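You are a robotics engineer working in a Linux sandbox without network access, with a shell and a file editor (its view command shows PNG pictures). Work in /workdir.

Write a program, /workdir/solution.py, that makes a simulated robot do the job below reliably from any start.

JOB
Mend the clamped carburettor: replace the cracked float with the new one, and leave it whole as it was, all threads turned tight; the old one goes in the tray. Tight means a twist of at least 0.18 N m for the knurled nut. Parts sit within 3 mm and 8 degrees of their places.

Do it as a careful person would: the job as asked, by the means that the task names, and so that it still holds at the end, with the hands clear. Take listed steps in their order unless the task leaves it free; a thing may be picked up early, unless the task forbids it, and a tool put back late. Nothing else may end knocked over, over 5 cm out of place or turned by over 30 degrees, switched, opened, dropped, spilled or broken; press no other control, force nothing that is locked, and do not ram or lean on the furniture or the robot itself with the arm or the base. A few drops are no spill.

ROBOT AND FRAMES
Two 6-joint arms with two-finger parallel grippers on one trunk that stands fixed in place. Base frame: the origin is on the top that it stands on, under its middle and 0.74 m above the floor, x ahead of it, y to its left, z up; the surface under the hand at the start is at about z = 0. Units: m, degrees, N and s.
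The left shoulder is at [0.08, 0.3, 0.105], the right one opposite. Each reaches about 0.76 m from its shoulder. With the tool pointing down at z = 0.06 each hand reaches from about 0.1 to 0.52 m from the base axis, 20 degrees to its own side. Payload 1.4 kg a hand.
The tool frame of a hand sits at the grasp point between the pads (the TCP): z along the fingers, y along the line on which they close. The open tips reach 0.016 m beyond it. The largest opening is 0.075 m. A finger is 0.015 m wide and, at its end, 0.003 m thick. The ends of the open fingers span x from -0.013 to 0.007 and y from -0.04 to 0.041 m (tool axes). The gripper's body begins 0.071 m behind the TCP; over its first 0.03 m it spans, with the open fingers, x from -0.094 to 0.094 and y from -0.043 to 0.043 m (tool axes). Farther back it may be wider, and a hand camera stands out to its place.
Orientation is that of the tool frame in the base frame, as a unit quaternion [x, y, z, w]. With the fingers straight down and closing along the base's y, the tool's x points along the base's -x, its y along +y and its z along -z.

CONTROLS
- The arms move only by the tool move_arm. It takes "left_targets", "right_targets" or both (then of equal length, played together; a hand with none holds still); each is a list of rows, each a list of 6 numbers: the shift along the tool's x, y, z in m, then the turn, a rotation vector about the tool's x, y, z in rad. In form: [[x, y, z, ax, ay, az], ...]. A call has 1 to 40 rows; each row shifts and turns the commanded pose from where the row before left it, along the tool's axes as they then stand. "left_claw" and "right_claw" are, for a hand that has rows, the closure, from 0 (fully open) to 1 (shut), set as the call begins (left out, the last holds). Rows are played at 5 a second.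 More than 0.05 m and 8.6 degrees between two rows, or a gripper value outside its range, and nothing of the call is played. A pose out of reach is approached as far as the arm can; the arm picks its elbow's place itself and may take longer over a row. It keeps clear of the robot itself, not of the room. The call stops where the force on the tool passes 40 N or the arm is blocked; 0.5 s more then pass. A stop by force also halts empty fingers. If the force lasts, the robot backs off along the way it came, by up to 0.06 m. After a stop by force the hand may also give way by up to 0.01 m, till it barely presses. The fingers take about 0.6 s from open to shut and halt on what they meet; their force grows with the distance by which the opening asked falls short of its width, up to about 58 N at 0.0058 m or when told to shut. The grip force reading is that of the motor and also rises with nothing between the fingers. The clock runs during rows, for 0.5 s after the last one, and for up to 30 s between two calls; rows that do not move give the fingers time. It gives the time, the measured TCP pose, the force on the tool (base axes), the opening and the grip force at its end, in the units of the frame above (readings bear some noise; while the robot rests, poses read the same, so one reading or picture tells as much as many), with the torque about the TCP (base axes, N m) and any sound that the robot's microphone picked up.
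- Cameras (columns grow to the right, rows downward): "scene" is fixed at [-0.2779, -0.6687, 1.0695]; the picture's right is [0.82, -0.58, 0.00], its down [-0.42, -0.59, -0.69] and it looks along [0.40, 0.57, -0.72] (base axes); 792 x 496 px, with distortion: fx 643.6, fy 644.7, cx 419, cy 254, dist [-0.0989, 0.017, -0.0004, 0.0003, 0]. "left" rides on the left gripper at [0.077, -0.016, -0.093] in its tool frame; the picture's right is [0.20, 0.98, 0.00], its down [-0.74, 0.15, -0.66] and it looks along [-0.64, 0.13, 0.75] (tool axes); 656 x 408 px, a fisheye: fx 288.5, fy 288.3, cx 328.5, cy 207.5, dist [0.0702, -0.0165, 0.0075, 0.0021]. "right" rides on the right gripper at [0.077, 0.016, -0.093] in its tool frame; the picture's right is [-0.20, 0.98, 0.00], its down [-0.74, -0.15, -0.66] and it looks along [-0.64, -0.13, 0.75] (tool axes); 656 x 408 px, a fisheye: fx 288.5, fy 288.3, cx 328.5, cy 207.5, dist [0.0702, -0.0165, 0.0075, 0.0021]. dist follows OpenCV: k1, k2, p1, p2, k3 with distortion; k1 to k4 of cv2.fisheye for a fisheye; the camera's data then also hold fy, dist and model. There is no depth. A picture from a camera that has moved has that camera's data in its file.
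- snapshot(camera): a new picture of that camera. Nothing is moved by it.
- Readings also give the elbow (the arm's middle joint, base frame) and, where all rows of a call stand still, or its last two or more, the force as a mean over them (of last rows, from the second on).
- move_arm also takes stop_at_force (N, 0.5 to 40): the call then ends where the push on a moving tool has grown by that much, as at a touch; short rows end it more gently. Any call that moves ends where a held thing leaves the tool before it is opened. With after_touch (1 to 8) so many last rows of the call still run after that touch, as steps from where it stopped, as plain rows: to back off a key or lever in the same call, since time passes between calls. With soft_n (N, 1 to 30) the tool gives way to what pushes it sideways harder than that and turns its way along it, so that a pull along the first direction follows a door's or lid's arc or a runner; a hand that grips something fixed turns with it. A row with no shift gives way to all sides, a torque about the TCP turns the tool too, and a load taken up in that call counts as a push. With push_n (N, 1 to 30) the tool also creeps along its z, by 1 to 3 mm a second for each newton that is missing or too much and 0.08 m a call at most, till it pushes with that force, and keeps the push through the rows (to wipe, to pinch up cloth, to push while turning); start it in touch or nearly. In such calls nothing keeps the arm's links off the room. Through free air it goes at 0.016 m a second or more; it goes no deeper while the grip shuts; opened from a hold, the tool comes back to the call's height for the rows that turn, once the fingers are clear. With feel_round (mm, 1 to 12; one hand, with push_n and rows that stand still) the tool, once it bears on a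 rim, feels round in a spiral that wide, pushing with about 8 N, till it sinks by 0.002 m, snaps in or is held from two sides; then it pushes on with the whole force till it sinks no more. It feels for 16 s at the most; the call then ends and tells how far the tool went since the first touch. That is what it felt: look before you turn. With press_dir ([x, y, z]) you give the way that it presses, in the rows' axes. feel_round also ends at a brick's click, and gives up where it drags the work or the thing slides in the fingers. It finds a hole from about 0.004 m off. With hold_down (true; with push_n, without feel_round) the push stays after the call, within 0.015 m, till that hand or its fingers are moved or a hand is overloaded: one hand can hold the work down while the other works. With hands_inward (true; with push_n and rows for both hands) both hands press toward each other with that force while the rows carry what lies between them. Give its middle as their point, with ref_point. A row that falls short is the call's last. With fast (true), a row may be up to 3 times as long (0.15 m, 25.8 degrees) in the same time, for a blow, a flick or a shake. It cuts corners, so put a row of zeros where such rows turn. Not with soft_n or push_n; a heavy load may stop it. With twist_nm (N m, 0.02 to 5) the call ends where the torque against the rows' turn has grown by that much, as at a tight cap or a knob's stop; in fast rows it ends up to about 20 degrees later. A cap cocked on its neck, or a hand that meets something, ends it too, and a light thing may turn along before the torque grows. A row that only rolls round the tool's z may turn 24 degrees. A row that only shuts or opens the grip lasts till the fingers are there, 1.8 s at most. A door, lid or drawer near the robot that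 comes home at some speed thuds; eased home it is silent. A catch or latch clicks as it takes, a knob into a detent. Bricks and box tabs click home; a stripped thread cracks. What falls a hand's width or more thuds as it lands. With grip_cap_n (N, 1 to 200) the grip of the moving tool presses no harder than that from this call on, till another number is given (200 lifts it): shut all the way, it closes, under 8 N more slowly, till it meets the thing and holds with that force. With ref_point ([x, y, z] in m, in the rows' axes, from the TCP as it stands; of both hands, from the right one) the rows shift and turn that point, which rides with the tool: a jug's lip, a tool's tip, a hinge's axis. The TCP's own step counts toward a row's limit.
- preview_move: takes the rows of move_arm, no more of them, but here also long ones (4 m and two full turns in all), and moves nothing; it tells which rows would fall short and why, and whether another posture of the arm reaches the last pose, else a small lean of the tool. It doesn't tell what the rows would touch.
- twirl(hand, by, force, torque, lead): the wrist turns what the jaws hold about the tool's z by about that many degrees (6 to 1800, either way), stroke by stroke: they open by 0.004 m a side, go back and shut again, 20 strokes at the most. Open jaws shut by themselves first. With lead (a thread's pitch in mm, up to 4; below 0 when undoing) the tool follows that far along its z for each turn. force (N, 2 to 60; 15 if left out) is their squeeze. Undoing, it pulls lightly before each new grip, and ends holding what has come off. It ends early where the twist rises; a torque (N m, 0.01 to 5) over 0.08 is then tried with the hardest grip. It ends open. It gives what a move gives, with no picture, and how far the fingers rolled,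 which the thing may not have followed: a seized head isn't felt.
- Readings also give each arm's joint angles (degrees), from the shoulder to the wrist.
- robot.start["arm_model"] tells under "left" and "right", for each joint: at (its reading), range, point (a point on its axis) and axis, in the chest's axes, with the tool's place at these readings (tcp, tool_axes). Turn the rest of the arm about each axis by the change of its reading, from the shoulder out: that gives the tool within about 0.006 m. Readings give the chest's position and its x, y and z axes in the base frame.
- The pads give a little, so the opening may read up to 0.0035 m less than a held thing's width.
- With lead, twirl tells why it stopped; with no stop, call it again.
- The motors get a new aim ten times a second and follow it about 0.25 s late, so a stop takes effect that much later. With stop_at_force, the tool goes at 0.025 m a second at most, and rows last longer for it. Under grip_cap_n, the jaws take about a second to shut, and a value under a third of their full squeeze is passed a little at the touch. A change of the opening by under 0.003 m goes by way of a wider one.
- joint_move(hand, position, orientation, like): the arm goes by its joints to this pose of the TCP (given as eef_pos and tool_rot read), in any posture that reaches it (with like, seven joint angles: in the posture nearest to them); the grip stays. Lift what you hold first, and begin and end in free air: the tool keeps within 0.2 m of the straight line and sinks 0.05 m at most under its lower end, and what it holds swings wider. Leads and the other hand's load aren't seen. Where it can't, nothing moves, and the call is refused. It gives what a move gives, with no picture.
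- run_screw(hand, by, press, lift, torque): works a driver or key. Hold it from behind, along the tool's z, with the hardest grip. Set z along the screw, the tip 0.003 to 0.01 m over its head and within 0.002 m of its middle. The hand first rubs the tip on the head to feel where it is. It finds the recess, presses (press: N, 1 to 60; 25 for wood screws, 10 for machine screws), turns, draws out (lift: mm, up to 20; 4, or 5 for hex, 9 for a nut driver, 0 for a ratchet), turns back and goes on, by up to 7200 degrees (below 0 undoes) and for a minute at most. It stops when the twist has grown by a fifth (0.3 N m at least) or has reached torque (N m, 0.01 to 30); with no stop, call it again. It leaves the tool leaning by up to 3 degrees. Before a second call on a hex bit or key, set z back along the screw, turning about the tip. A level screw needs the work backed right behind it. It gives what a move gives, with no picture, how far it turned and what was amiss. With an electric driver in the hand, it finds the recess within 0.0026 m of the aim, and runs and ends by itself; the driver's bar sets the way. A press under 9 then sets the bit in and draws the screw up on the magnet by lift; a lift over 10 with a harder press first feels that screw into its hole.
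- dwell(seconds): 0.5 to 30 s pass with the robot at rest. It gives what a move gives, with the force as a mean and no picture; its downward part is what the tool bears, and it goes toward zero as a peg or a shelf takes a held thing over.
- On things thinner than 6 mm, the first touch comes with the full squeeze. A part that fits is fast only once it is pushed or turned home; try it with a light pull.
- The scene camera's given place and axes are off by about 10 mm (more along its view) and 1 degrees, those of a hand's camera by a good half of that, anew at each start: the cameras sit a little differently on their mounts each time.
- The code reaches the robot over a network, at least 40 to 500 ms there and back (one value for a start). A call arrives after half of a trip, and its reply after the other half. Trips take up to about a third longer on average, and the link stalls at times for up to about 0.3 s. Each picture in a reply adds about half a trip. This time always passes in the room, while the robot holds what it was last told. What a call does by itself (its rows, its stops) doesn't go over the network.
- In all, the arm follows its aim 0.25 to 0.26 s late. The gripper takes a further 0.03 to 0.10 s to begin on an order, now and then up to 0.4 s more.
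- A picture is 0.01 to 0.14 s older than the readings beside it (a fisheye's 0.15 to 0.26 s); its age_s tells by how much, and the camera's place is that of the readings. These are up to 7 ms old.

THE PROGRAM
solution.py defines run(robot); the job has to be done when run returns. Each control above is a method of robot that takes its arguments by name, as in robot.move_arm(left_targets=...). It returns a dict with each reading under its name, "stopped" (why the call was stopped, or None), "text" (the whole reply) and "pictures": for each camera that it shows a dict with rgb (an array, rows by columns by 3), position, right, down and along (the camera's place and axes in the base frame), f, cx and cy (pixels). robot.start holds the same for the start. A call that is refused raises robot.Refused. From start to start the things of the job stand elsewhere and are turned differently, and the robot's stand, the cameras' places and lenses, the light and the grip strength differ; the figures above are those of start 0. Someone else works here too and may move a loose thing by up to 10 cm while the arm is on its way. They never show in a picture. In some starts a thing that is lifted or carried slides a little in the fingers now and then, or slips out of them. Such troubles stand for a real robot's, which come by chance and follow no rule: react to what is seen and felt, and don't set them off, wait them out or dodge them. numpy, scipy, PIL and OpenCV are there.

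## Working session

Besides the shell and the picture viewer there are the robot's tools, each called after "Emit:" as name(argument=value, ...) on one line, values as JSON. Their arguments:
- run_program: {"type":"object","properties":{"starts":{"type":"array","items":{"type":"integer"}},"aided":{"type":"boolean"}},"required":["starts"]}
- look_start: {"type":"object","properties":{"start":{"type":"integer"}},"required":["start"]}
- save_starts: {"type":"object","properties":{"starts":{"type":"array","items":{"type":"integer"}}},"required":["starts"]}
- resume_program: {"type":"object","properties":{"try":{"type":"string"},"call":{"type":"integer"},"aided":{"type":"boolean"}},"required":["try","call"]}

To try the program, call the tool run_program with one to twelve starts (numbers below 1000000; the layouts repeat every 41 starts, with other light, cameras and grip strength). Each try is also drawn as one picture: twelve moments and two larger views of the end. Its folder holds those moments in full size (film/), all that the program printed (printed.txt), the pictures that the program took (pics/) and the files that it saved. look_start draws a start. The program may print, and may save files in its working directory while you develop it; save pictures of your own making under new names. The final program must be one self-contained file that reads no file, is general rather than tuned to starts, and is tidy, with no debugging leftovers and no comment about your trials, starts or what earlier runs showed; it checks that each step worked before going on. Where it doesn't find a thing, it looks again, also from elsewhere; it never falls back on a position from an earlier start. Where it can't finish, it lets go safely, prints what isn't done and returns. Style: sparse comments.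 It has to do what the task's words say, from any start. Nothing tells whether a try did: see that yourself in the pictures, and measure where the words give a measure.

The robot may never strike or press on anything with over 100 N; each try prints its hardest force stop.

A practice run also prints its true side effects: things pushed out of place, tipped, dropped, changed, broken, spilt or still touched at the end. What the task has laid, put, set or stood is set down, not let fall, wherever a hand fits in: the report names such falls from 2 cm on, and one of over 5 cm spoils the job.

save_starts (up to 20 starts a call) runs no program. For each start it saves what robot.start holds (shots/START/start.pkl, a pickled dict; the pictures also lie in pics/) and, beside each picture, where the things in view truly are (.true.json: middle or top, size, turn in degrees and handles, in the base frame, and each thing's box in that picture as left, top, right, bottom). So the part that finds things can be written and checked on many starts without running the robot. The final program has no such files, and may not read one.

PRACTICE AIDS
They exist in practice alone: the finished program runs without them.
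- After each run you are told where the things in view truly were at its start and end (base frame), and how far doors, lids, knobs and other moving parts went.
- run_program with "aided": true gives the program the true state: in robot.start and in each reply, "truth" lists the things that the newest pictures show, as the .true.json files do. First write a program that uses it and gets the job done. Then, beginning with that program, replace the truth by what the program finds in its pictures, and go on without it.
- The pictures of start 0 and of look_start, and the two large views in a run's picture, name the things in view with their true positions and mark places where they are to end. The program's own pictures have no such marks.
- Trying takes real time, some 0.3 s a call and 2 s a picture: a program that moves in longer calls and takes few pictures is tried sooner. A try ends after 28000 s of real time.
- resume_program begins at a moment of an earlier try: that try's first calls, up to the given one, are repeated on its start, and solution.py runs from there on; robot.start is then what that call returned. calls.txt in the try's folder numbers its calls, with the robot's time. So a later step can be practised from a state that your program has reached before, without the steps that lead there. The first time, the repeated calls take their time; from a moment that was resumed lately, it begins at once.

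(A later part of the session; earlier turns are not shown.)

View /workdir/pics/m0.png

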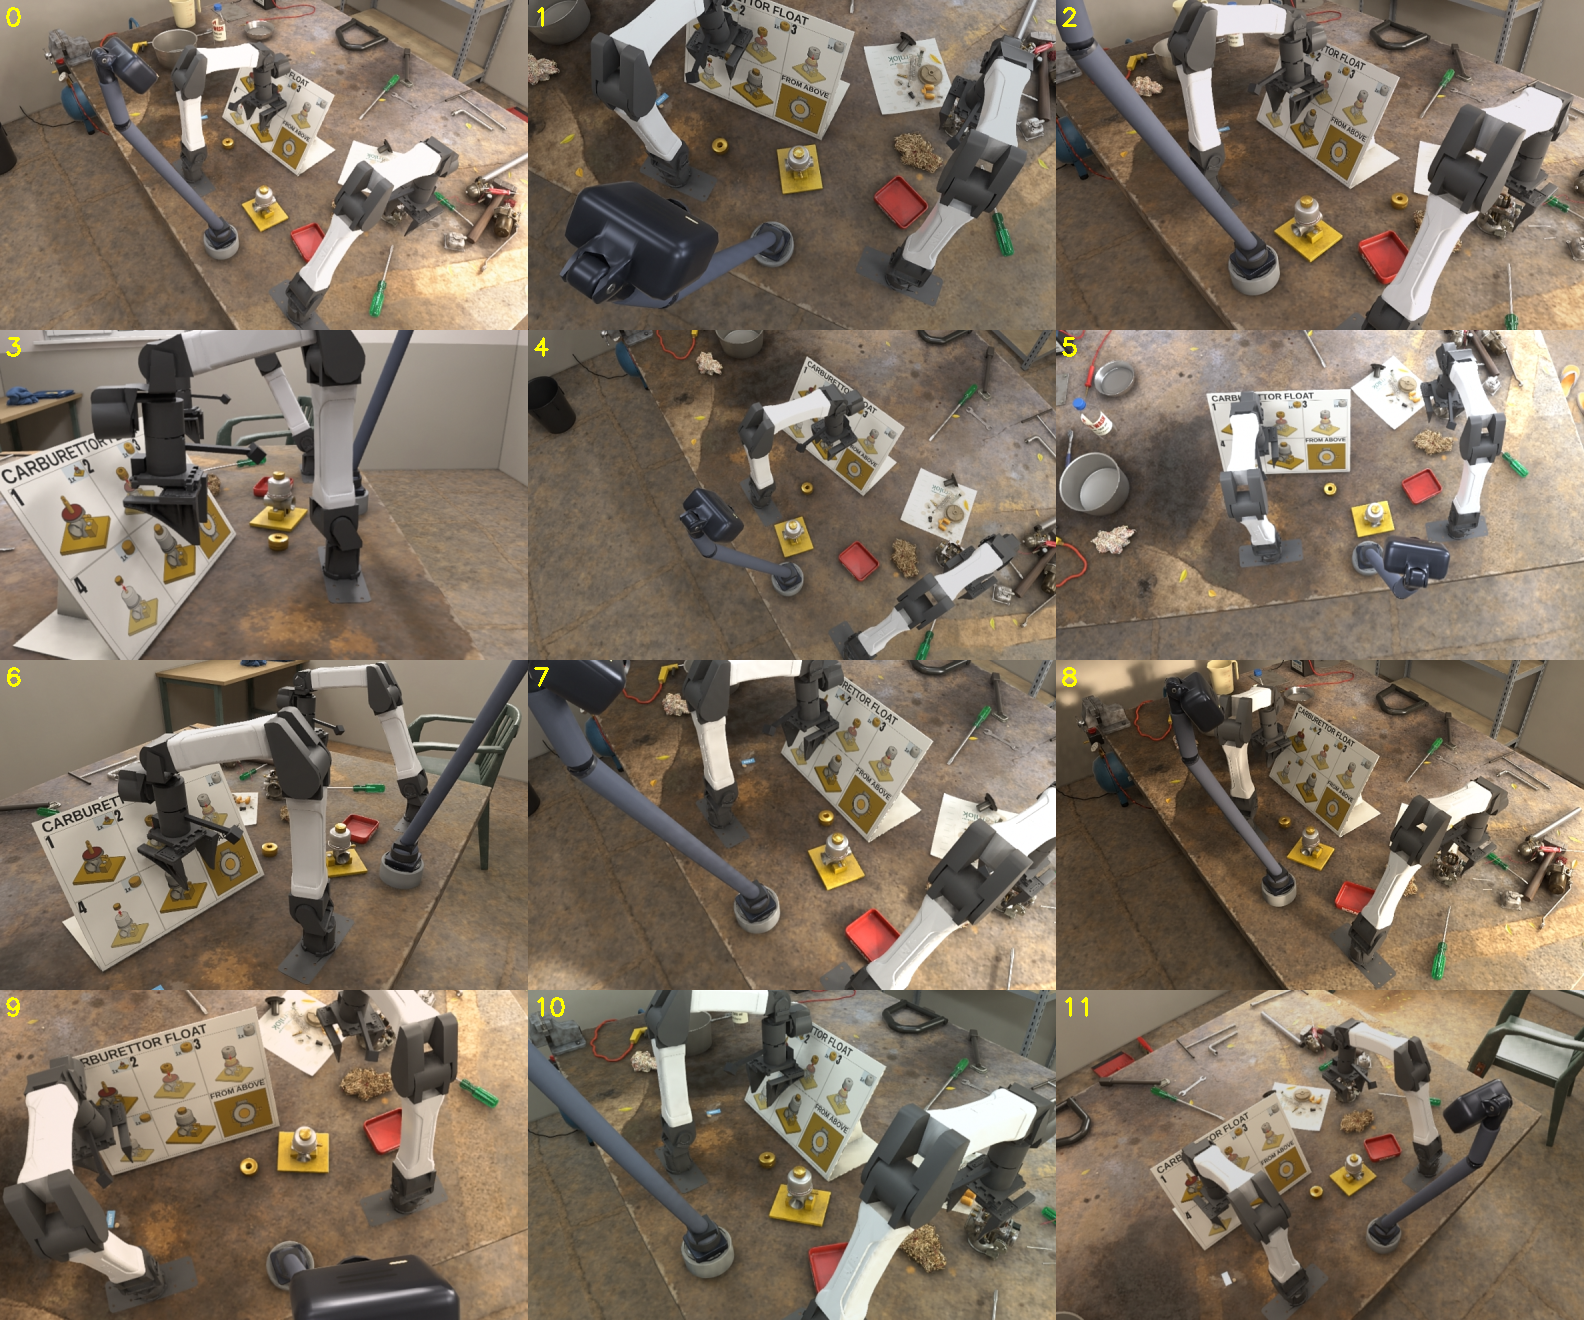

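View /workdir/pics/m1.png

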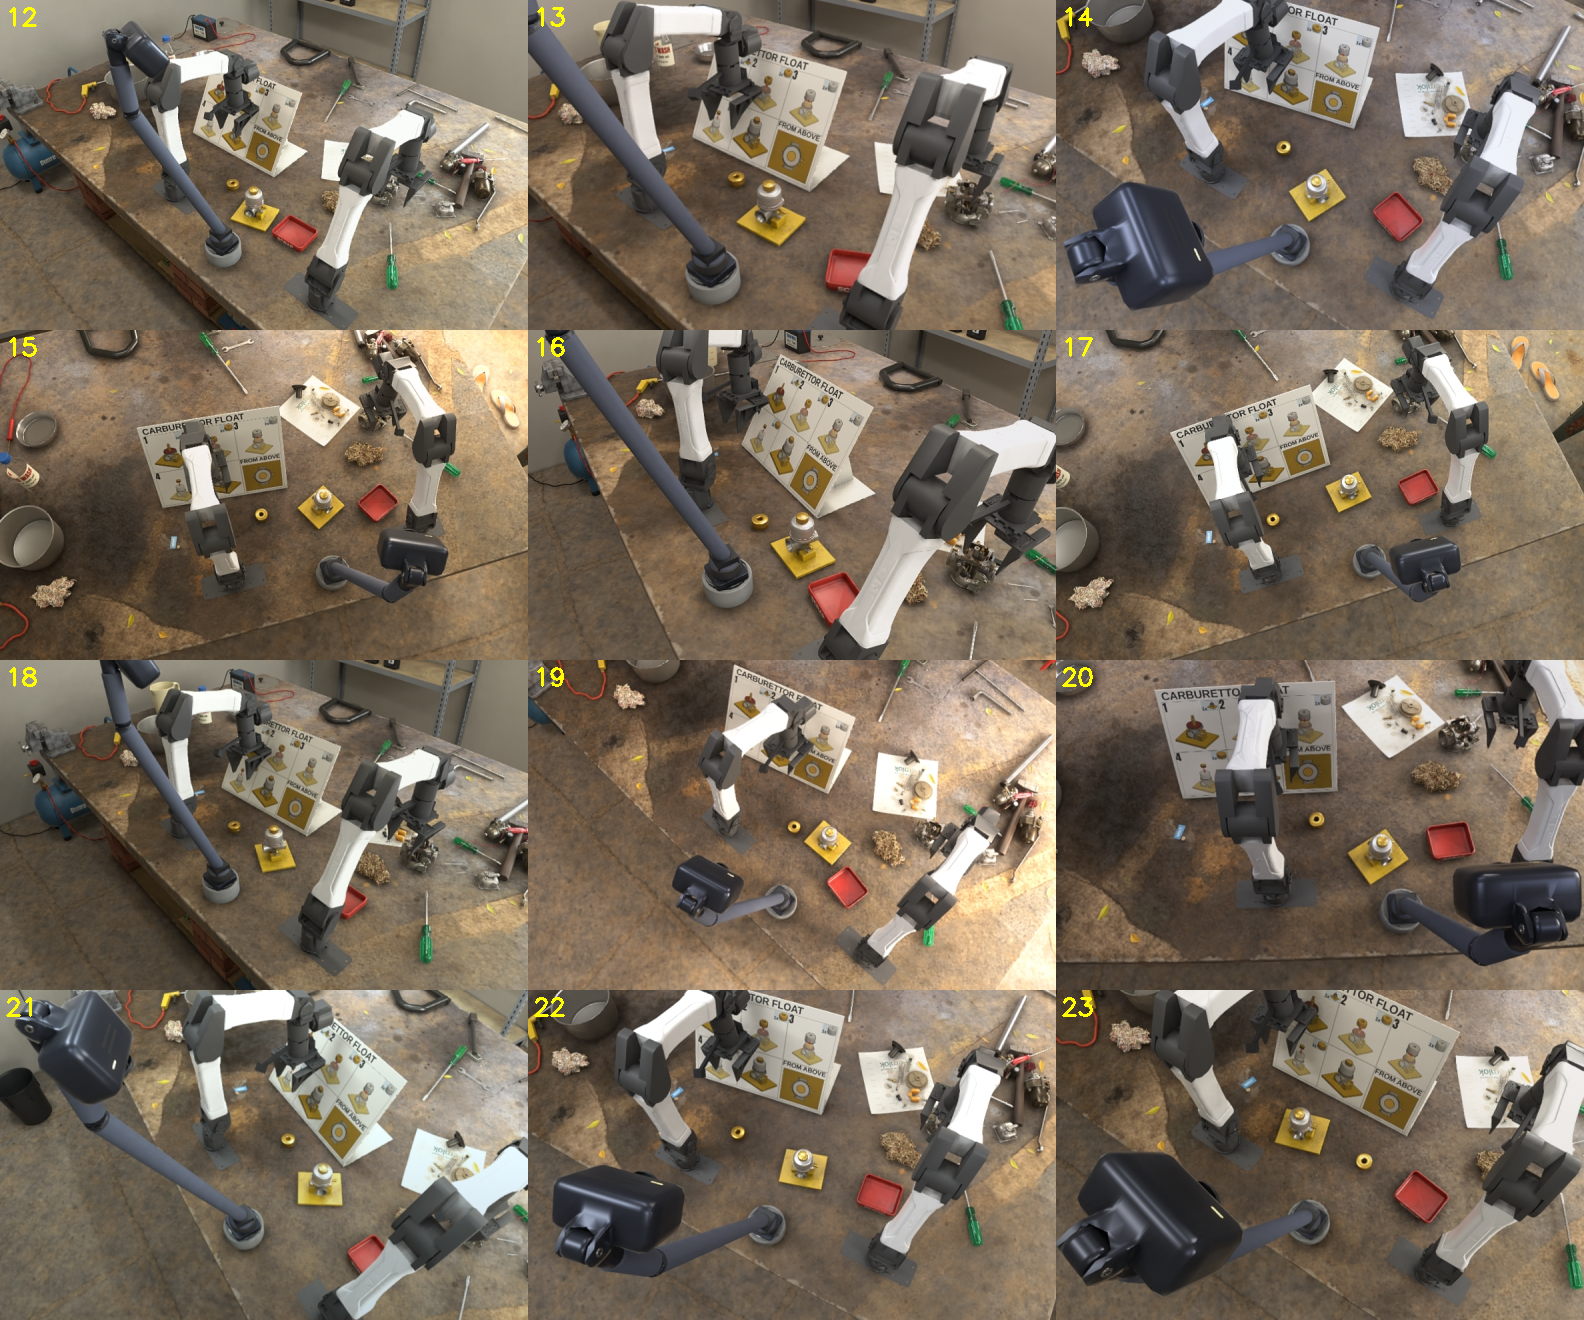

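View /workdir/pics/m2.png

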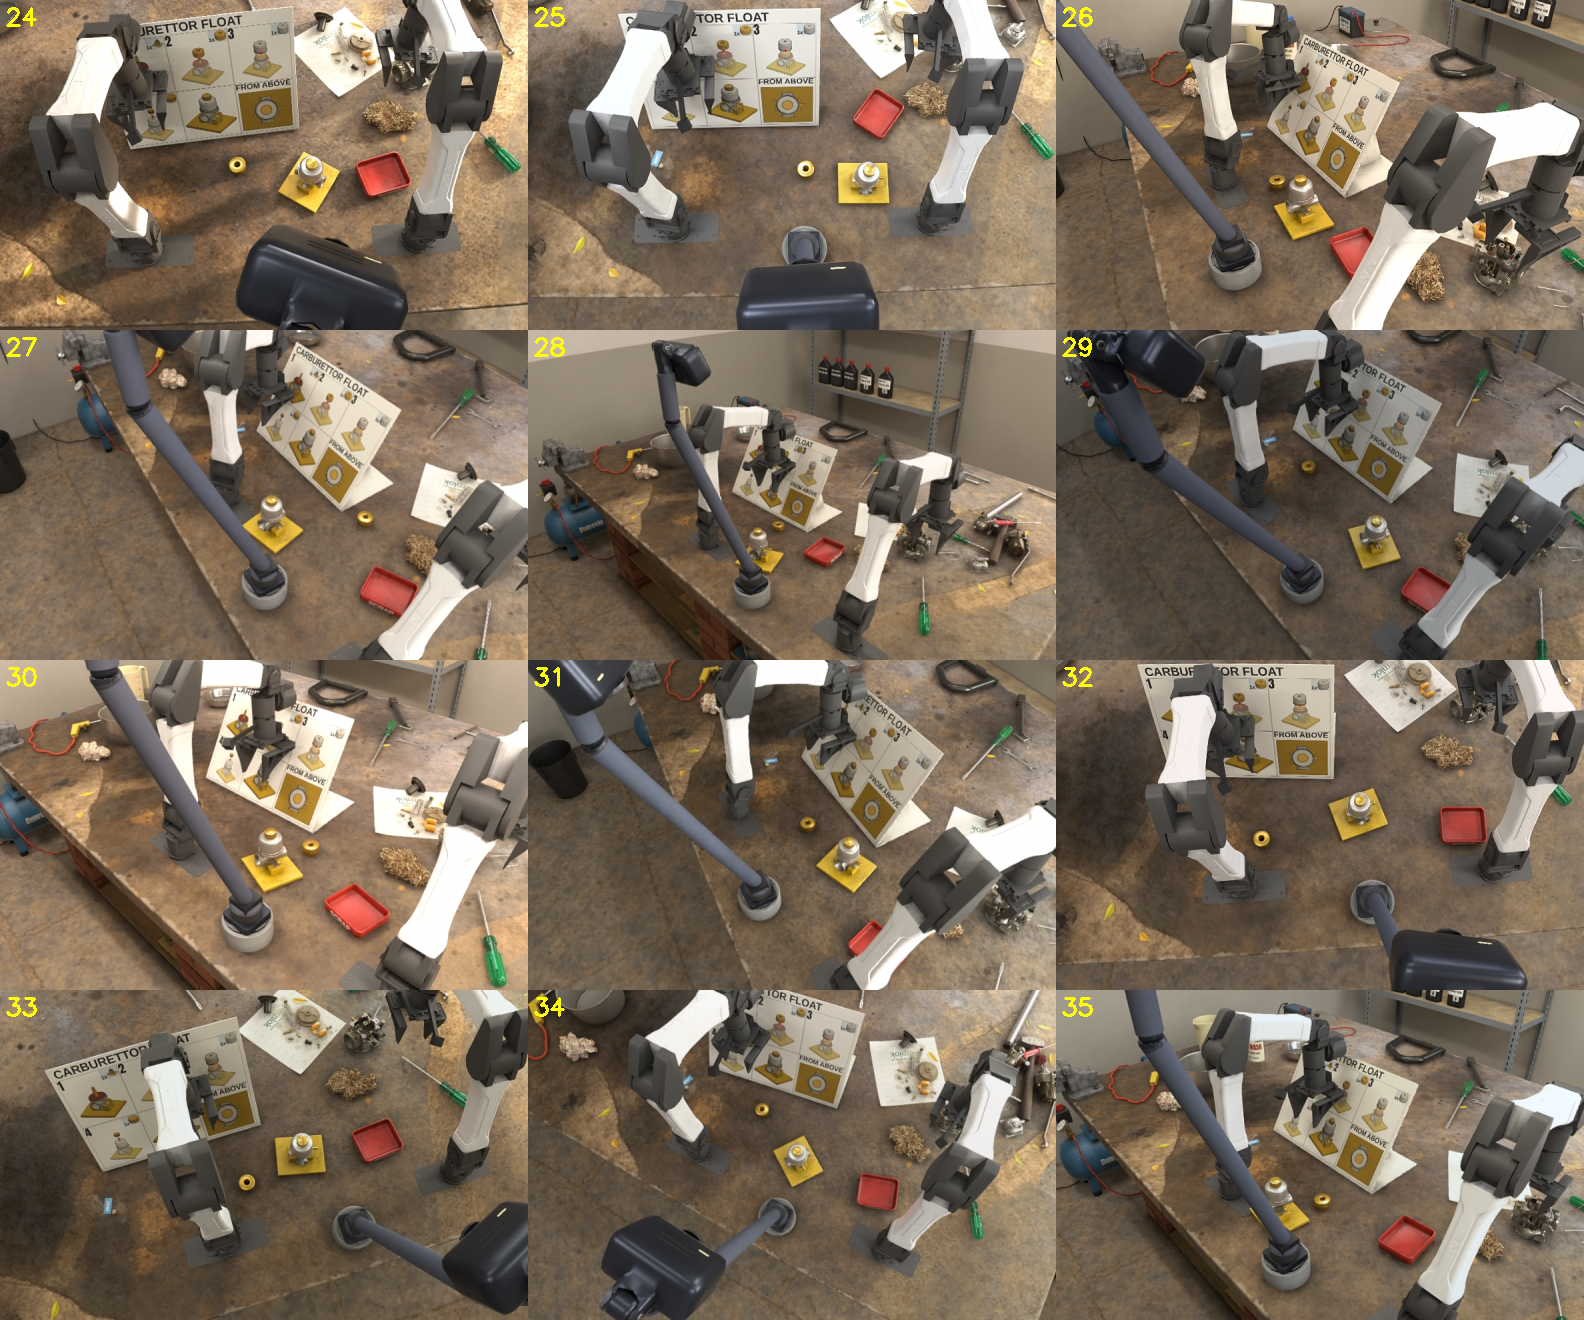

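```bash
cd /workdir; python3 - <<'E'
import cv2, numpy as np, json
def crop(s,name,pad,sc,cam='scene'):
    im=cv2.imread(f'shots/{s}/pics/000_{cam}.png')
    T={t['name']:t for t in json.load(open(f'shots/{s}/pics/000_{cam}.true.json'))['things']}
    l,t,r,b=T[name]['box']
    cx,cy=(l+r)//2,(t+b)//2
    im=cv2.copyMakeBorder(im,pad,pad,pad,pad,0)
    return cv2.resize(im[cy:cy+2*pad,cx:cx+2*pad],None,fx=sc,fy=sc,interpolation=cv2.INTER_CUBIC)
a=[crop(s,'clamped carburettor',60,4) for s in (3,6,2,26,13,30)]
cv2.imwrite('pics/a.png',np.vstack([np.hstack(a[:3]),np.hstack(a[3:])]))
im=cv2.imread('shots/3/pics/000_scene.png')[140:496,0:380]
im2=cv2.imread('shots/24/pics/000_scene.png')[0:230,180:460]
cv2.imwrite('pics/b.png',np.hstack([cv2.resize(im,(854,800),interpolation=cv2.INTER_CUBIC),cv2.resize(im2,(974,800),interpolation=cv2.INTER_CUBIC)]))
E
```

```text
(no output)
```

View /workdir/pics/a.png

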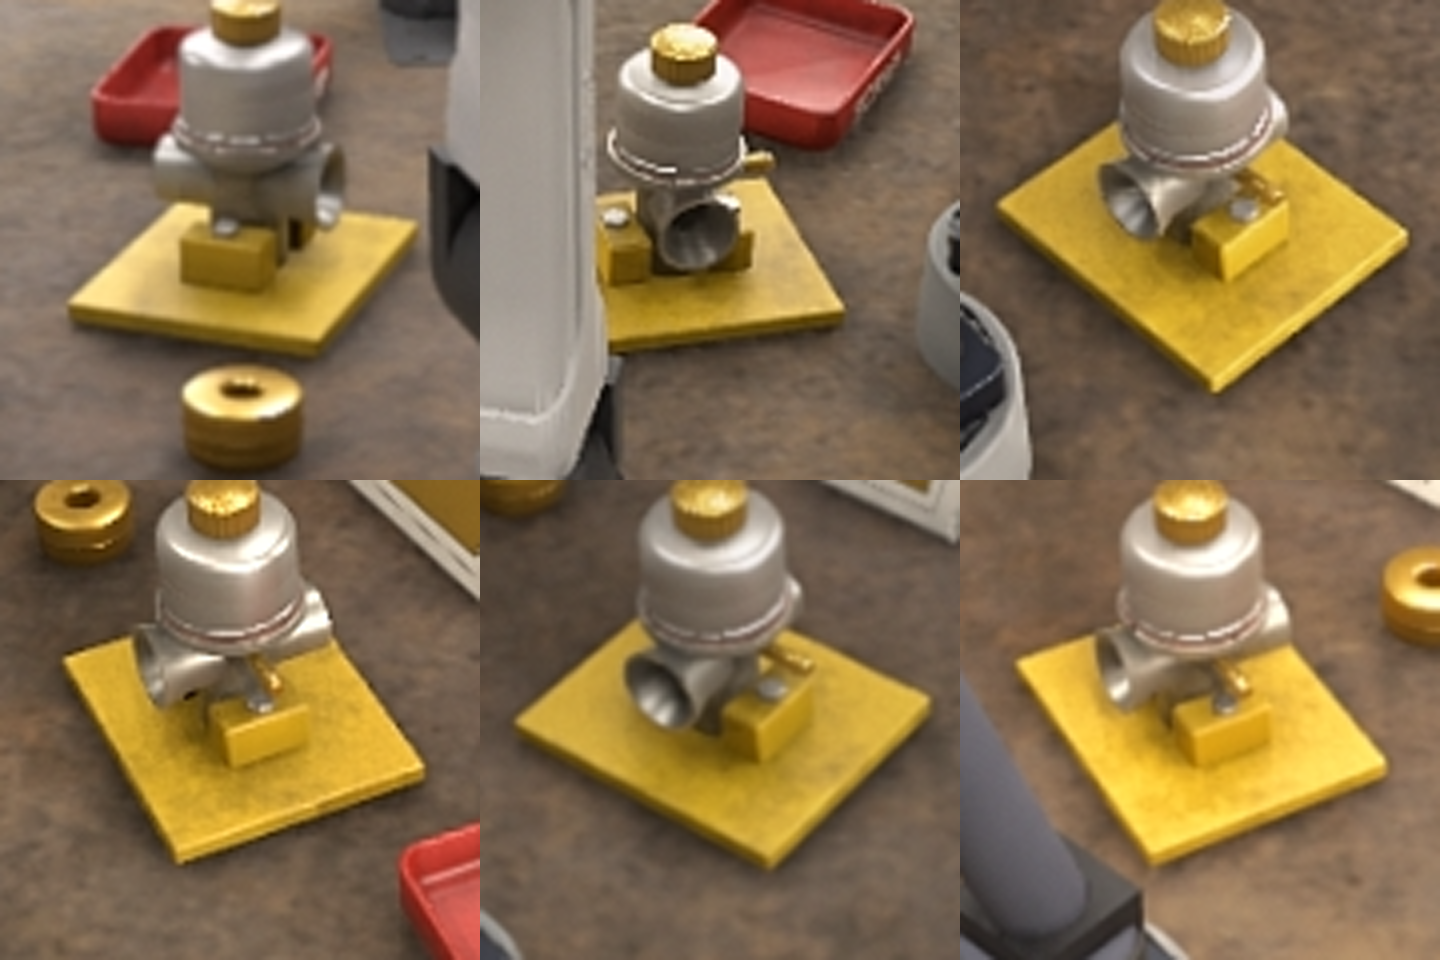

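View /workdir/pics/b.png

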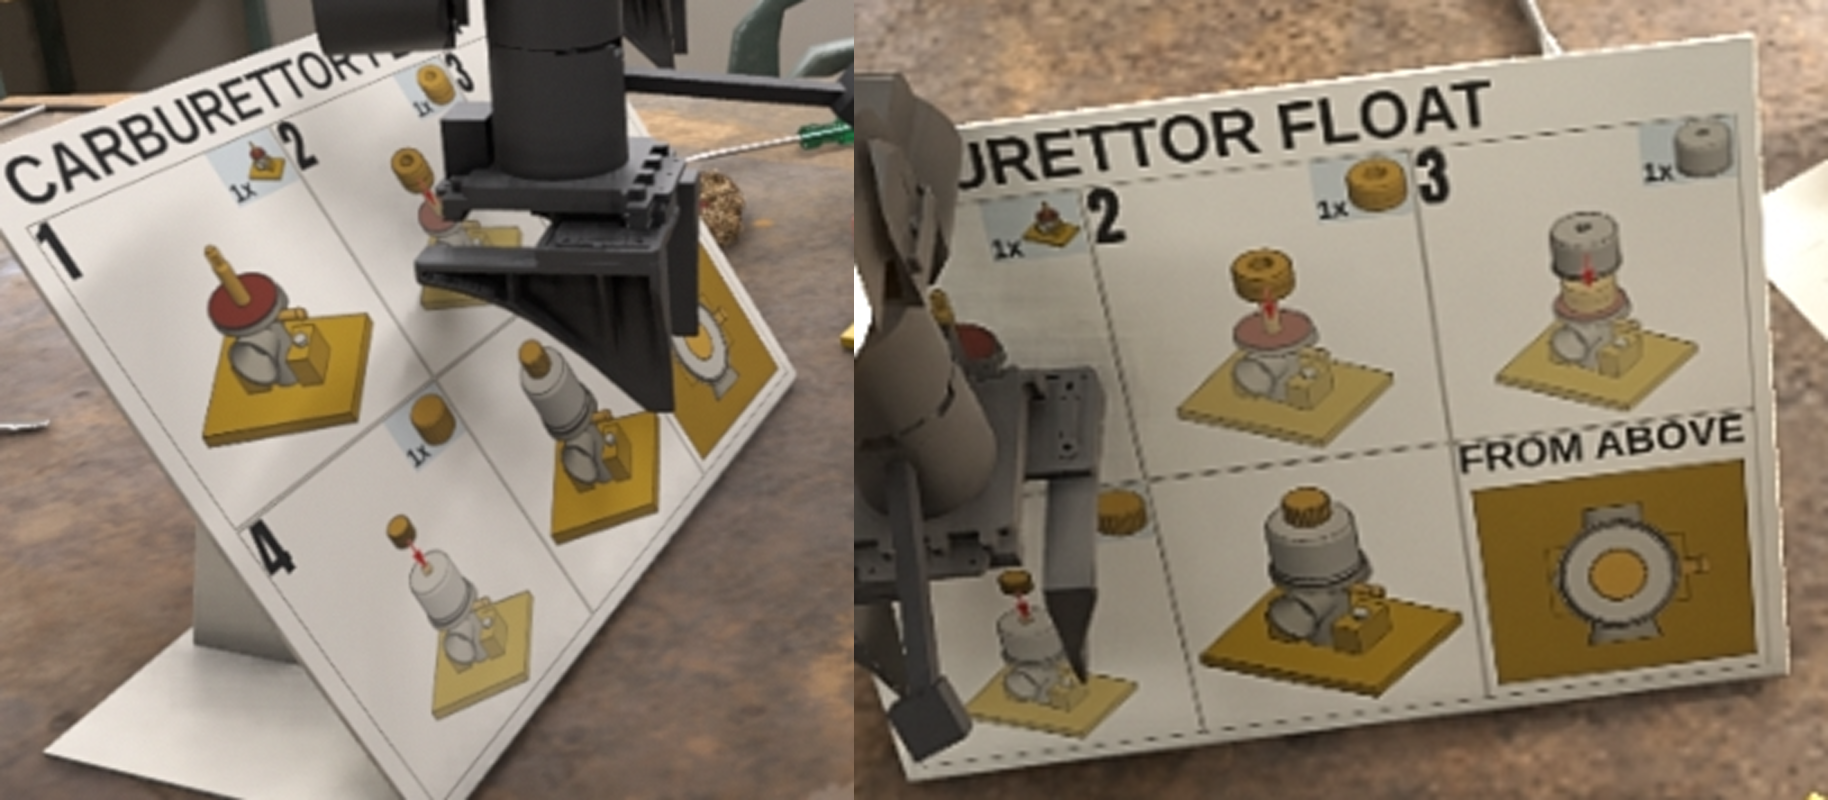

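```bash
cd /workdir; python3 - <<'E'
import json,collections
S=collections.defaultdict(set)
for s in range(60):
    for c in ['scene','left','right']:
        for t in json.load(open(f'shots/{s}/pics/000_{c}.true.json'))['things']:
            if t['name'] in ('new float','float cup','knurled nut','clamped carburettor','tray','scrap','carburettor leaflet'):
                S[t['name']].add((tuple(t['size']),tuple(t.get('foot_top_z',()))))
for k,v in S.items(): print(k,v)
E
cat > solution.py <<'E'
import numpy as np, pickle
from scipy.spatial.transform import Rotation as Rot

def down(yaw):
    return Rot.from_euler('z', yaw, degrees=True) * Rot.from_quat([0, 1, 0, 0])

def rows_to(p0, R0, p1, R1, step=0.03, turn=7):
    rv = (R0.inv() * R1).as_rotvec()
    n = int(max(1, np.ceil(np.linalg.norm(p1 - p0) / step), np.ceil(np.degrees(np.linalg.norm(rv)) / turn)))
    rows = []
    R = R0
    for i in range(n):
        rows.append(list(R.inv().apply((p1 - p0) / n)) + list(rv / n))
        R = R * Rot.from_rotvec(rv / n)
    return [[float(v) for v in r] for r in rows]

def run(robot):
    log = []
    st = robot.start
    T = {t['name']: t for t in st['truth']} if isinstance(st['truth'], list) else None
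    print(type(st['truth']), list(T) if T else st['truth'].keys())
    c = np.array([0.172, 0.03, 0])
    h = 'right'
    p = np.array(st[h + '_eef_pos']); R = Rot.from_quat(st[h + '_tool_rot'])
    def go(p1, R1, **kw):
        nonlocal p, R
        p1 = np.array(p1, float)
        r = robot.move_arm(**{h + '_targets': rows_to(p, R, p1, R1)}, **kw)
        p, R = p1, R1
        e = np.array(r[h + '_eef_pos']) - p1
        print('t', r['time_s'], 'err', np.round(e * 1000, 1), np.round(np.degrees((Rot.from_quat(r[h + '_tool_rot']) * R1.inv()).as_rotvec()), 1), r[h + '_ft_force'], r[h + '_joint angles'], r['stopped'], list(r['pictures']))
        log.append(r)
        return r
    r = go([0.33, -0.25, 0.16], down(10)); print(r['text'])
    go([0.33, -0.25, 0.16], down(10))
    go([0.33, -0.25, 0.16], down(10))
    go([0.33, -0.25, 0.16], down(10))
    go([0.25, -0.1, 0.16], down(45))
    go([0.172, 0.03, 0.16], down(71))
    r = robot.snapshot(camera='right'); log.append(r); print(r['text'])
    print(robot.preview_move(right_targets=[[0, 0, -0.03, 0, 0, 0]])['text'])
    go([0.172, 0.03, 0.14], down(71))
    r = robot.snapshot(camera='right'); log.append(r)
    for d in ([0.001, 0, 0], [0.002, 0, 0], [0.003, 0, 0], [0.004, 0, 0], [0.005, 0, 0], [0.004, 0, 0], [0.003, 0, 0], [0.002, 0, 0], [0.001, 0, 0], [0, 0, 0],
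              [0, 0.001, 0], [0, 0.002, 0], [0, 0.003, 0], [0, 0.004, 0], [0, 0.005, 0], [0, 0.003, 0], [0, 0.001, 0], [0, -0.001, 0], [0, 0, 0.002], [0, 0, 0.004], [0, 0, 0.006], [0, 0, 0.008], [0, 0, 0.004], [0, 0, 0]):
        go(np.array([0.172, 0.03, 0.14]) + d, down(71))
    pickle.dump(log, open('log.pkl', 'wb'))
E
```

```text
clamped carburettor {((0.12, 0.1, 0.106), (0.0, 0.106))}
new float {((0.041, 0.041, 0.022), (0.0, 0.022))}
float cup {((0.052, 0.052, 0.034), (0.066, 0.1))}
knurled nut {((0.026, 0.026, 0.015), (0.099, 0.115))}
scrap {((0.104, 0.084), ())}
carburettor leaflet {((0.42, 0.193, 0.265), (0.0, 0.265))}
tray {((0.11, 0.09, 0.024), (0.0, 0.024))}
```

Emit:
run_program(starts=[0], aided=true)

```text
start 0: the program ran to its end; ended at 37 s after 34 calls; force stops 0; side effects: none; picture: runs/005_start0/film.png
truly, at the start (base frame, m): clamped carburettor middle [0.172, 0.03, 0.053], turned -94.0 degrees; new float middle [0.234, 0.359, 0.011], turned -141.0 degrees; float cup middle [0.172, 0.03, 0.083], turned -94.0 degrees; knurled nut middle [0.172, 0.03, 0.107], turned -94.0 degrees; scrap top [0.216, -0.15, 0.004], turned -100.0 degrees; idle screw middle [0.483, -0.252, 0.079], turned to 180.0 degrees (shut 0.0, open 540.0); choke knob middle [0.448, -0.218, 0.054], slid to 0.0 (shut 0.0, open 0.013); carburettor leaflet middle [0.417, 0.315, 0.133], turned -83.0 degrees; throttle lever middle [0.47, -0.243, 0.047], turned to -0.0 degrees (shut 0.0, open 75.0); stripped carburettor middle [0.493, -0.208, 0.046], turned -70.0 degrees; oily cotton waste middle [0.367, -0.134, 0.016]; float pin middle [0.553, -0.324, 0.001], turned -37.0 degrees; jet needle middle [0.57, -0.289, 0.001], turned -44.0 degrees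; big screwdriver middle [0.307, -0.361, 0.013], turned 33.0 degrees; fallen leaf middle [0.484, -0.452, 0.001], turned -120.0 degrees; float bowl middle [0.572, -0.396, 0.02], turned -48.0 degrees
truly, at the end (base frame, m): clamped carburettor middle [0.172, 0.03, 0.053], turned -94.0 degrees; new float middle [0.234, 0.359, 0.011], turned -141.0 degrees; float cup middle [0.172, 0.03, 0.083], turned -94.0 degrees; knurled nut middle [0.172, 0.03, 0.107], turned -94.0 degrees; scrap top [0.216, -0.15, 0.004], turned -100.0 degrees; carburettor leaflet middle [0.417, 0.315, 0.133], turned -83.0 degrees; tray middle [0.216, -0.15, 0.012], turned -100.0 degrees; oily cotton waste middle [0.367, -0.134, 0.016]; pebble middle [0.212, 0.547, 0.002], turned -40.0 degrees; sweet wrapper middle [0.233, 0.559, 0.0], its own corners [[0.211, 0.556, 0.0], [0.249, 0.545, 0.0], [0.255, 0.562, 0.0], [0.216, 0.574, 0.0]], 100% lying open; choke knob middle [0.448, -0.218, 0.054], slid to 0.0 (shut 0.0, open 0.013); bowl screw middle [0.51, -0.089, 0.003], turned 72.0 degrees; plunger nut middle [0.528, -0.064, 0.006], turned -125.0 degrees; pilot jet middle [0.495, -0.215, 0.083], turned -70.0 degrees; throttle lever middle [0.47, -0.243, 0.047], turned to -0.0 degrees (shut 0.0, open 75.0); stripped carburettor middle [0.493, -0.208, 0.046], turned -70.0 degrees
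truly, parts that move: idle screw turns from 0 (shut) to 540 (open) degrees: 180 at the start, 180 to 180 on the way, 180 at the end; choke knob slides from 0 (shut) to 13 (open) mm: 0 at the start, 0 to 0 on the way, 0 at the end; throttle lever turns from 0 (shut) to 75 (open) degrees: -0 at the start, -0 to -0 on the way, -0 at the end
.3   4.3] [ 0.2  0.9 -8. ] [-0.8, 0.4, 0.4] [64.8, 20.7, 0.0, 75.6, 83.8, 89.1, 1.9] None []
t 15.3 err [ 16.2 -39.3   4.1] [ 0.2  0.9 -8. ] [-0.6, -0.2, 0.7] [64.8, 20.7, 0.0, 75.6, 83.7, 89.1, 1.8] None []
t 16.4 err [ 15.7 -39.4   4. ] [ 0.2  0.9 -7.9] [-0.3, 0.5, -0.2] [64.7, 20.7, 0.0, 75.6, 83.7, 89.1, 1.6] None []
t 17.4 err [ 16.8 -39.1   3.9] [ 0.4  0.8 -7.9] [0.4, 0.8, 0.4] [64.8, 20.7, 0.0, 75.6, 83.6, 89.1, 1.6] None []
t 18.5 err [ 17.5 -39.4   3.4] [ 0.4  0.8 -7.8] [0.2, 1.8, 1.2] [64.8, 20.7, 0.0, 75.8, 83.5, 89.1, 1.6] None []
t 19.6 err [ 18.  -39.3   3.3] [ 0.2  0.9 -7.7] [1.0, 1.2, 2.0] [64.9, 20.7, 0.0, 75.8, 83.5, 89.1, 1.6] None []
t 20.6 err [ 18.6 -38.7   3.3] [ 0.2  0.9 -7.6] [1.5, 0.5, 0.7] [65.0, 20.8, 0.0, 75.8, 83.5, 89.1, 1.6] None []
t 21.7 err [ 19.6 -38.7   3.3] [ 0.2  0.9 -7.6] [0.5, -0.1, 1.5] [65.0, 20.8, 0.0, 75.8, 83.5, 89.1, 1.6] None []
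t 22.7 err [ 19.5 -39.6   3.2] [ 0.2  0.9 -7.6] [-0.3, -0.3, 0.9] [65.0, 20.8, 0.0, 75.8, 83.5, 89.1, 1.6] None []
t 23.8 err [ 19.5 -40.7   3.1] [ 0.2  0.9 -7.6] [-0.3, -1.8, -0.5] [65.0, 20.8, 0.0, 75.8, 83.5, 89.1, 1.6] None []
t 24.9 err [ 19.3 -41.5   3.1] [ 0.2  0.9 -7.6] [0.5, -0.9, -0.2] [65.1, 20.8, 0.0, 75.8, 83.5, 89.1, 1.7] None []
t 25.9 err [ 19.3 -42.5   3. ] [ 0.2  0.9 -7.6] [-0.5, -2.2, -0.9] [65.1, 20.8, 0.0, 75.8, 83.5, 89.1, 1.7] None []
t 26.9 err [ 19.3 -43.3   2.9] [ 0.2  1.  -7.6] [-0.5, -3.1, -0.4] [65.1, 20.9, 0.0, 75.8, 83.5, 89.1, 1.7] None []
t 28.0 err [ 19.4 -41.3   3. ] [ 0.2  0.9 -7.6] [-0.3, -1.1, 0.0] [65.1, 20.8, 0.0, 75.8, 83.5, 89.1, 1.6] None []
t 29.1 err [ 19.7 -39.4   3.1] [ 0.2  0.9 -7.6] [0.2, 0.7, 2.4] [65.0, 20.8, 0.0, 75.8, 83.4, 89.1, 1.6] None []
t 30.2 err [ 19.1 -38.    1. ] [ 0.1  0.9 -7.7] [0.1, 0.9, 1.0] [65.0, 20.8, 0.0, 76.3, 83.2, 89.1, 1.6] None []
t 31.2 err [ 18.8 -39.   -1. ] [ 0.   1.  -7.7] [0.0, -1.0, -0.6] [65.1, 20.8, 0.0, 76.3, 83.2, 89.1, 1.6] None []
t 32.3 err [ 18.7 -39.2  -2.9] [ 0.   1.  -7.7] [-0.9, -0.7, -0.5] [65.1, 20.8, 0.0, 76.3, 83.3, 89.1, 1.6] None []
t 33.4 err [ 19.1 -39.7  -4.5] [-0.2  1.  -7.7] [-0.2, -2.1, -1.5] [65.0, 20.8, 0.0, 76.3, 83.4, 89.1, 1.6] None []
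t 34.5 err [ 19.1 -39.1  -5.7] [ 0.1  0.9 -7.7] [-1.2, -2.6, -2.0] [65.1, 20.8, 0.0, 76.0, 83.4, 89.1, 1.6] None []
t 35.5 err [ 19.6 -38.7  -1.8] [ 0.2  1.  -7.7] [-0.4, -0.7, -0.5] [65.0, 20.8, 0.0, 76.0, 83.3, 89.1, 1.6] None []
t 36.6 err [ 19.8 -38.3   1.9] [ 0.4  0.8 -7.7] [0.8, 1.5, 1.6] [65.0, 20.8, 0.0, 76.1, 83.1, 89.1, 1.6] None []
```

```bash
cd /workdir; head -60 runs/005_start0/printed.txt | cut -c1-400; ls runs/005_start0 runs/005_start0/pics; head -20 runs/005_start0/calls.txt | cut -c1-200
```

```text
<class 'list'> ['clamped carburettor', 'new float', 'float cup', 'knurled nut', 'scrap', 'idle screw', 'choke knob', 'carburettor leaflet', 'throttle lever', 'stripped carburettor', 'oily cotton waste', 'float pin', 'jet needle', 'big screwdriver', 'fallen leaf', 'float bowl']
t 1.5 err [11.1  4.7 -4.4] [ 1.3 -0.6 -0.8] [2.7, 0.3, 2.0] [10.2, 12.5, 0.0, 83.6, 83.1, 88.9, 1.1] None []
time_s: 1.5
left_eef_pos: [0.3094, 0.2925, 0.1281]
left_tool_rot: [-0.003, 1.0, -0.009, 0.009]
left_ft_force: [-0.2, 0.1, -0.3]
left_wrist_torque: [-0.01, -0.02, 0.02]
left_width: 0.0745
left_grip_force: 0.2
left_joint angles: [0.8, 3.6, 0.0, 100.0, 75.4, 88.9, 1.2]
left_elbow: [0.0977, 0.3016, 0.3659]
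right_eef_pos: [0.3411, -0.2453, 0.1556]
right_tool_rot: [-0.08, 0.997, 0.011, 0.006]
right_ft_force: [2.7, 0.3, 2.0]
right_wrist_torque: [0.04, -0.04, -0.02]
right_width: 0.0749
right_grip_force: 0.1
right_joint angles: [10.2, 12.5, 0.0, 83.6, 83.1, 88.9, 1.1]
right_elbow: [0.1368, -0.2876, 0.3626]
right joints allow a turn about the tool's z of: [120.0, -120.0]
chest position: [-0.0001, -0.0, 0.105]
chest axes: [[1.0, 0.0, 0.0], [0.0, 1.0, 0.0], [0.0, 0.0, 1.0]]
t 2.5 err [10.8  4.8 -4.4] [ 1.3 -0.5 -0.9] [2.4, 0.4, 1.8] [10.2, 12.5, 0.0, 83.7, 83.1, 88.9, 1.1] None []
t 3.6 err [10.7  4.8 -4.4] [ 1.2 -0.5 -0.8] [2.3, 0.3, 1.1] [10.2, 12.4, 0.0, 83.7, 83.1, 88.9, 1.1] None []
t 4.7 err [10.6  4.8 -4.4] [ 1.2 -0.5 -0.8] [2.7, -0.2, 1.4] [10.2, 12.4, 0.0, 83.7, 83.1, 88.9, 1.1] None []
t 6.8 err [-2.2 -0.7 -4.9] [ 0.6  0.9 -1.1] [-0.6, -2.0, -1.1] [45.8, 10.4, 0.0, 86.3, 83.4, 89.0, 1.9] None []
t 8.6 err [ 20.7 -35.6   1.2] [ 1.7  0.4 -7.9] [-2.0, -3.0, -3.0] [65.0, 20.8, 0.0, 71.4, 86.4, 89.1, 2.0] None []
taken
right hand would fall short: row 1 (row 1: joint 4 at its end (1 is at the shoulder); short by 0.029 m and 0.0 degrees; no clear posture reaches the last pose from here; it does with the tool turned by [14.0, 5.0, 0.0] degrees about the base axes)
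t 10.5 err [ 17.5 -41.2   5.5] [-0.4  1.1 -8. ] [0.8, 0.7, 1.7] [65.1, 20.7, 0.0, 75.5, 84.5, 89.1, 2.0] None []
t 12.1 err [ 17.9 -39.4   4.8] [ 0.2  1.  -8.1] [0.6, -0.2, 0.6] [65.0, 20.7, 0.0, 75.5, 83.9, 89.1, 2.0] None []
t 13.2 err [ 17.4 -39.7   4.7] [ 0.1  0.9 -8.1] [0.1, 0.9, 1.2] [64.9, 20.7, 0.0, 75.6, 83.9, 89.1, 2.0] None []
t 14.3 err [ 16.9 -39.3   4.3] [ 0.2  0.9 -8. ] [-0.8, 0.4, 0.4] [64.8, 20.7, 0.0, 75.6, 83.8, 89.1, 1.9] None []
t 15.3 err [ 16.2 -39.3   4.1] [ 0.2  0.9 -8. ] [-0.6, -0.2, 0.7] [64.8, 20.7, 0.0, 75.6, 83.7, 89.1, 1.8] None []
t 16.4 err [ 15.7 -39.4   4. ] [ 0.2  0.9 -7.9] [-0.3, 0.5, -0.2] [64.7, 20.7, 0.0, 75.6, 83.7, 89.1, 1.6] None []
t 17.4 err [ 16.8 -39.1   3.9] [ 0.4  0.8 -7.9] [0.4, 0.8, 0.4] [64.8, 20.7, 0.0, 75.6, 83.6, 89.1, 1.6] None []
t 18.5 err [ 17.5 -39.4   3.4] [ 0.4  0.8 -7.8] [0.2, 1.8, 1.2] [64.8, 20.7, 0.0, 75.8, 83.5, 89.1, 1.6] None []
t 19.6 err [ 18.  -39.3   3.3] [ 0.2  0.9 -7.7] [1.0, 1.2, 2.0] [64.9, 20.7, 0.0, 75.8, 83.5, 89.1, 1.6] None []
t 20.6 err [ 18.6 -38.7   3.3] [ 0.2  0.9 -7.6] [1.5, 0.5, 0.7] [65.0, 20.8, 0.0, 75.8, 83.5, 89.1, 1.6] None []
t 21.7 err [ 19.6 -38.7   3.3] [ 0.2  0.9 -7.6] [0.5, -0.1, 1.5] [65.0, 20.8, 0.0, 75.8, 83.5, 89.1, 1.6] None []
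t 22.7 err [ 19.5 -39.6   3.2] [ 0.2  0.9 -7.6] [-0.3, -0.3, 0.9] [65.0, 20.8, 0.0, 75.8, 83.5, 89.1, 1.6] None []
t 23.8 err [ 19.5 -40.7   3.1] [ 0.2  0.9 -7.6] [-0.3, -1.8, -0.5] [65.0, 20.8, 0.0, 75.8, 83.5, 89.1, 1.6] None []
t 24.9 err [ 19.3 -41.5   3.1] [ 0.2  0.9 -7.6] [0.5, -0.9, -0.2] [65.1, 20.8, 0.0, 75.8, 83.5, 89.1, 1.7] None []
t 25.9 err [ 19.3 -42.5   3. ] [ 0.2  0.9 -7.6] [-0.5, -2.2, -0.9] [65.1, 20.8, 0.0, 75.8, 83.5, 89.1, 1.7] None []
t 26.9 err [ 19.3 -43.3   2.9] [ 0.2  1.  -7.6] [-0.5, -3.1, -0.4] [65.1, 20.9, 0.0, 75.8, 83.5, 89.1, 1.7] None []
t 28.0 err [ 19.4 -41.3   3. ] [ 0.2  0.9 -7.6] [-0.3, -1.1, 0.0] [65.1, 20.8, 0.0, 75.8, 83.5, 89.1, 1.6] None []
t 29.1 err [ 19.7 -39.4   3.1] [ 0.2  0.9 -7.6] [0.2, 0.7, 2.4] [65.0, 20.8, 0.0, 75.8, 83.4, 89.1, 1.6] None []
t 30.2 err [ 19.1 -38.    1. ] [ 0.1  0.9 -7.7] [0.1, 0.9, 1.0] [65.0, 20.8, 0.0, 76.3, 83.2, 89.1, 1.6] None []
t 31.2 err [ 18.8 -39.   -1. ] [ 0.   1.  -7.7] [0.0, -1.0, -0.6] [65.1, 20.8, 0.0, 76.3, 83.2, 89.1, 1.6] None []
t 32.3 err [ 18.7 -39.2  -2.9] [ 0.   1.  -7.7] [-0.9, -0.7, -0.5] [65.1, 20.8, 0.0, 76.3, 83.3, 89.1, 1.6] None []
t 33.4 err [ 19.1 -39.7  -4.5] [-0.2  1.  -7.7] [-0.2, -2.1, -1.5] [65.0, 20.8, 0.0, 76.3, 83.4, 89.1, 1.6] None []
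t 34.5 err [ 19.1 -39.1  -5.7] [ 0.1  0.9 -7.7] [-1.2, -2.6, -2.0] [65.1, 20.8, 0.0, 76.0, 83.4, 89.1, 1.6] None []
t 35.5 err [ 19.6 -38.7  -1.8] [ 0.2  1.  -7.7] [-0.4, -0.7, -0.5] [65.0, 20.8, 0.0, 76.0, 83.3, 89.1, 1.6] None []
t 36.6 err [ 19.8 -38.3   1.9] [ 0.4  0.8 -7.7] [0.8, 1.5, 1.6] [65.0, 20.8, 0.0, 76.1, 83.1, 89.1, 1.6] None []
runs/005_start0:
calls.txt
film
film.png
log.pkl
pics
printed.txt
solution.py

runs/005_start0/pics:
000_left.json
000_left.png
000_right.json
000_right.png
000_scene.json
000_scene.png
008_right.json
008_right.png
011_right.json
011_right.png
1 1.5 s move_arm
2 2.5 s move_arm
3 3.6 s move_arm
4 4.7 s move_arm
5 6.8 s move_arm
6 8.6 s move_arm
7 9.0 s snapshot
8 9.5 s preview_move
9 10.5 s move_arm
10 10.9 s snapshot
11 12.1 s move_arm
12 13.2 s move_arm
13 14.3 s move_arm
14 15.3 s move_arm
15 16.4 s move_arm
16 17.4 s move_arm
17 18.5 s move_arm
18 19.6 s move_arm
19 20.6 s move_arm
20 21.7 s move_arm
```

```bash
cd /workdir; python3 - <<'E'
import pickle
L=pickle.load(open('runs/005_start0/log.pkl','rb'))
print(L[5].keys())
for i in (4,5,7): print([l for l in L[i]['text'].split('\n') if not l.startswith('left')],'\n')
print(L[6].keys(), L[6]['pictures']['right'].keys())
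print(L[6]['truth'][:3])
import cv2,numpy as np
cv2.imwrite('pics/a.png',np.hstack([cv2.imread('runs/005_start0/pics/008_right.png'),cv2.imread('runs/005_start0/pics/011_right.png')]))
E
```

```text
dict_keys(['stopped', 'text', 'time_s', 'left_eef_pos', 'left_tool_rot', 'left_ft_force', 'left_wrist_torque', 'left_width', 'left_grip_force', 'left_joint angles', 'left_elbow', 'right_eef_pos', 'right_tool_rot', 'right_ft_force', 'right_wrist_torque', 'right_width', 'right_grip_force', 'right_joint angles', 'right_elbow', 'right hand out of reach, approached as far as the arm can', "right joints allow a turn about the tool's z of", 'chest position', 'chest axes', 'truth', 'pictures'])
['time_s: 6.8', 'right_eef_pos: [0.2478, -0.1007, 0.1551]', 'right_tool_rot: [-0.374, 0.928, 0.008, -0.005]', 'right_ft_force: [-0.6, -2.0, -1.1]', 'right_wrist_torque: [0.06, -0.01, -0.04]', 'right_width: 0.0749', 'right_grip_force: 0.1', 'right_joint angles: [45.8, 10.4, 0.0, 86.3, 83.4, 89.0, 1.9]', 'right_elbow: [0.1075, -0.2507, 0.3659]', "right joints allow a turn about the tool's z of: [120.0, -120.0]", 'chest position: [-0.0001, -0.0, 0.105]', 'chest axes: [[1.0, 0.0, 0.0], [0.0, 1.0, 0.0], [0.0, 0.0, 1.0]]'] 

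['time_s: 8.6', 'right_eef_pos: [0.1927, -0.0056, 0.1612]', 'right_tool_rot: [-0.523, 0.852, 0.014, 0.006]', 'right_ft_force: [-2.0, -3.0, -3.0]', 'right_wrist_torque: [0.09, 0.03, -0.05]', 'right_width: 0.0749', 'right_grip_force: 0.0', 'right_joint angles: [65.0, 20.8, 0.0, 71.4, 86.4, 89.1, 2.0]', 'right_elbow: [0.1091, -0.1962, 0.3535]', 'right hand out of reach, approached as far as the arm can: row 5 (row 5: joint 4 at its end (1 is at the shoulder); short by 0.018 m and 3.0 degrees)', "right joints allow a turn about the tool's z of: [120.0, -120.0]", 'chest position: [-0.0001, -0.0, 0.105]', 'chest axes: [[1.0, 0.0, 0.0], [0.0, 1.0, 0.0], [0.0, 0.0, 1.0]]'] 

['time_s: 10.5', 'right_eef_pos: [0.1895, -0.0112, 0.1455]', 'right_tool_rot: [-0.523, 0.853, 0.003, -0.01]', 'right_ft_force: [0.8, 0.7, 1.7]', 'right_wrist_torque: [-0.05, 0.06, 0.02]', 'right_width: 0.0749', 'right_grip_force: 0.0', 'right_joint angles: [65.1, 20.7, 0.0, 75.5, 84.5, 89.1, 2.0]', 'right_elbow: [0.1091, -0.1962, 0.3535]', "right joints allow a turn about the tool's z of: [120.0, -120.0]", 'chest position: [-0.0001, -0.0, 0.105]', 'chest axes: [[1.0, 0.0, 0.0], [0.0, 1.0, 0.0], [0.0, 0.0, 1.0]]'] 

dict_keys(['stopped', 'text', 'taken', 'truth', 'pictures']) dict_keys(['position', 'right', 'down', 'along', 'f', 'cx', 'cy', 'fy', 'dist', 'model', 'age_s', 'rgb'])
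[{'name': 'clamped carburettor', 'centre': [0.172, 0.03, 0.053], 'size': [0.12, 0.1, 0.106], 'yaw': -94.0, 'tilt': 0, 'foot_top_z': [0.0, 0.106]}, {'name': 'new float', 'centre': [0.234, 0.359, 0.011], 'size': [0.041, 0.041, 0.022], 'yaw': -141.0, 'tilt': 0, 'foot_top_z': [0.0, 0.022]}, {'name': 'float cup', 'centre': [0.172, 0.03, 0.083], 'size': [0.052, 0.052, 0.034], 'yaw': -94.0, 'tilt': 0, 'foot_top_z': [0.066, 0.1]}]
```

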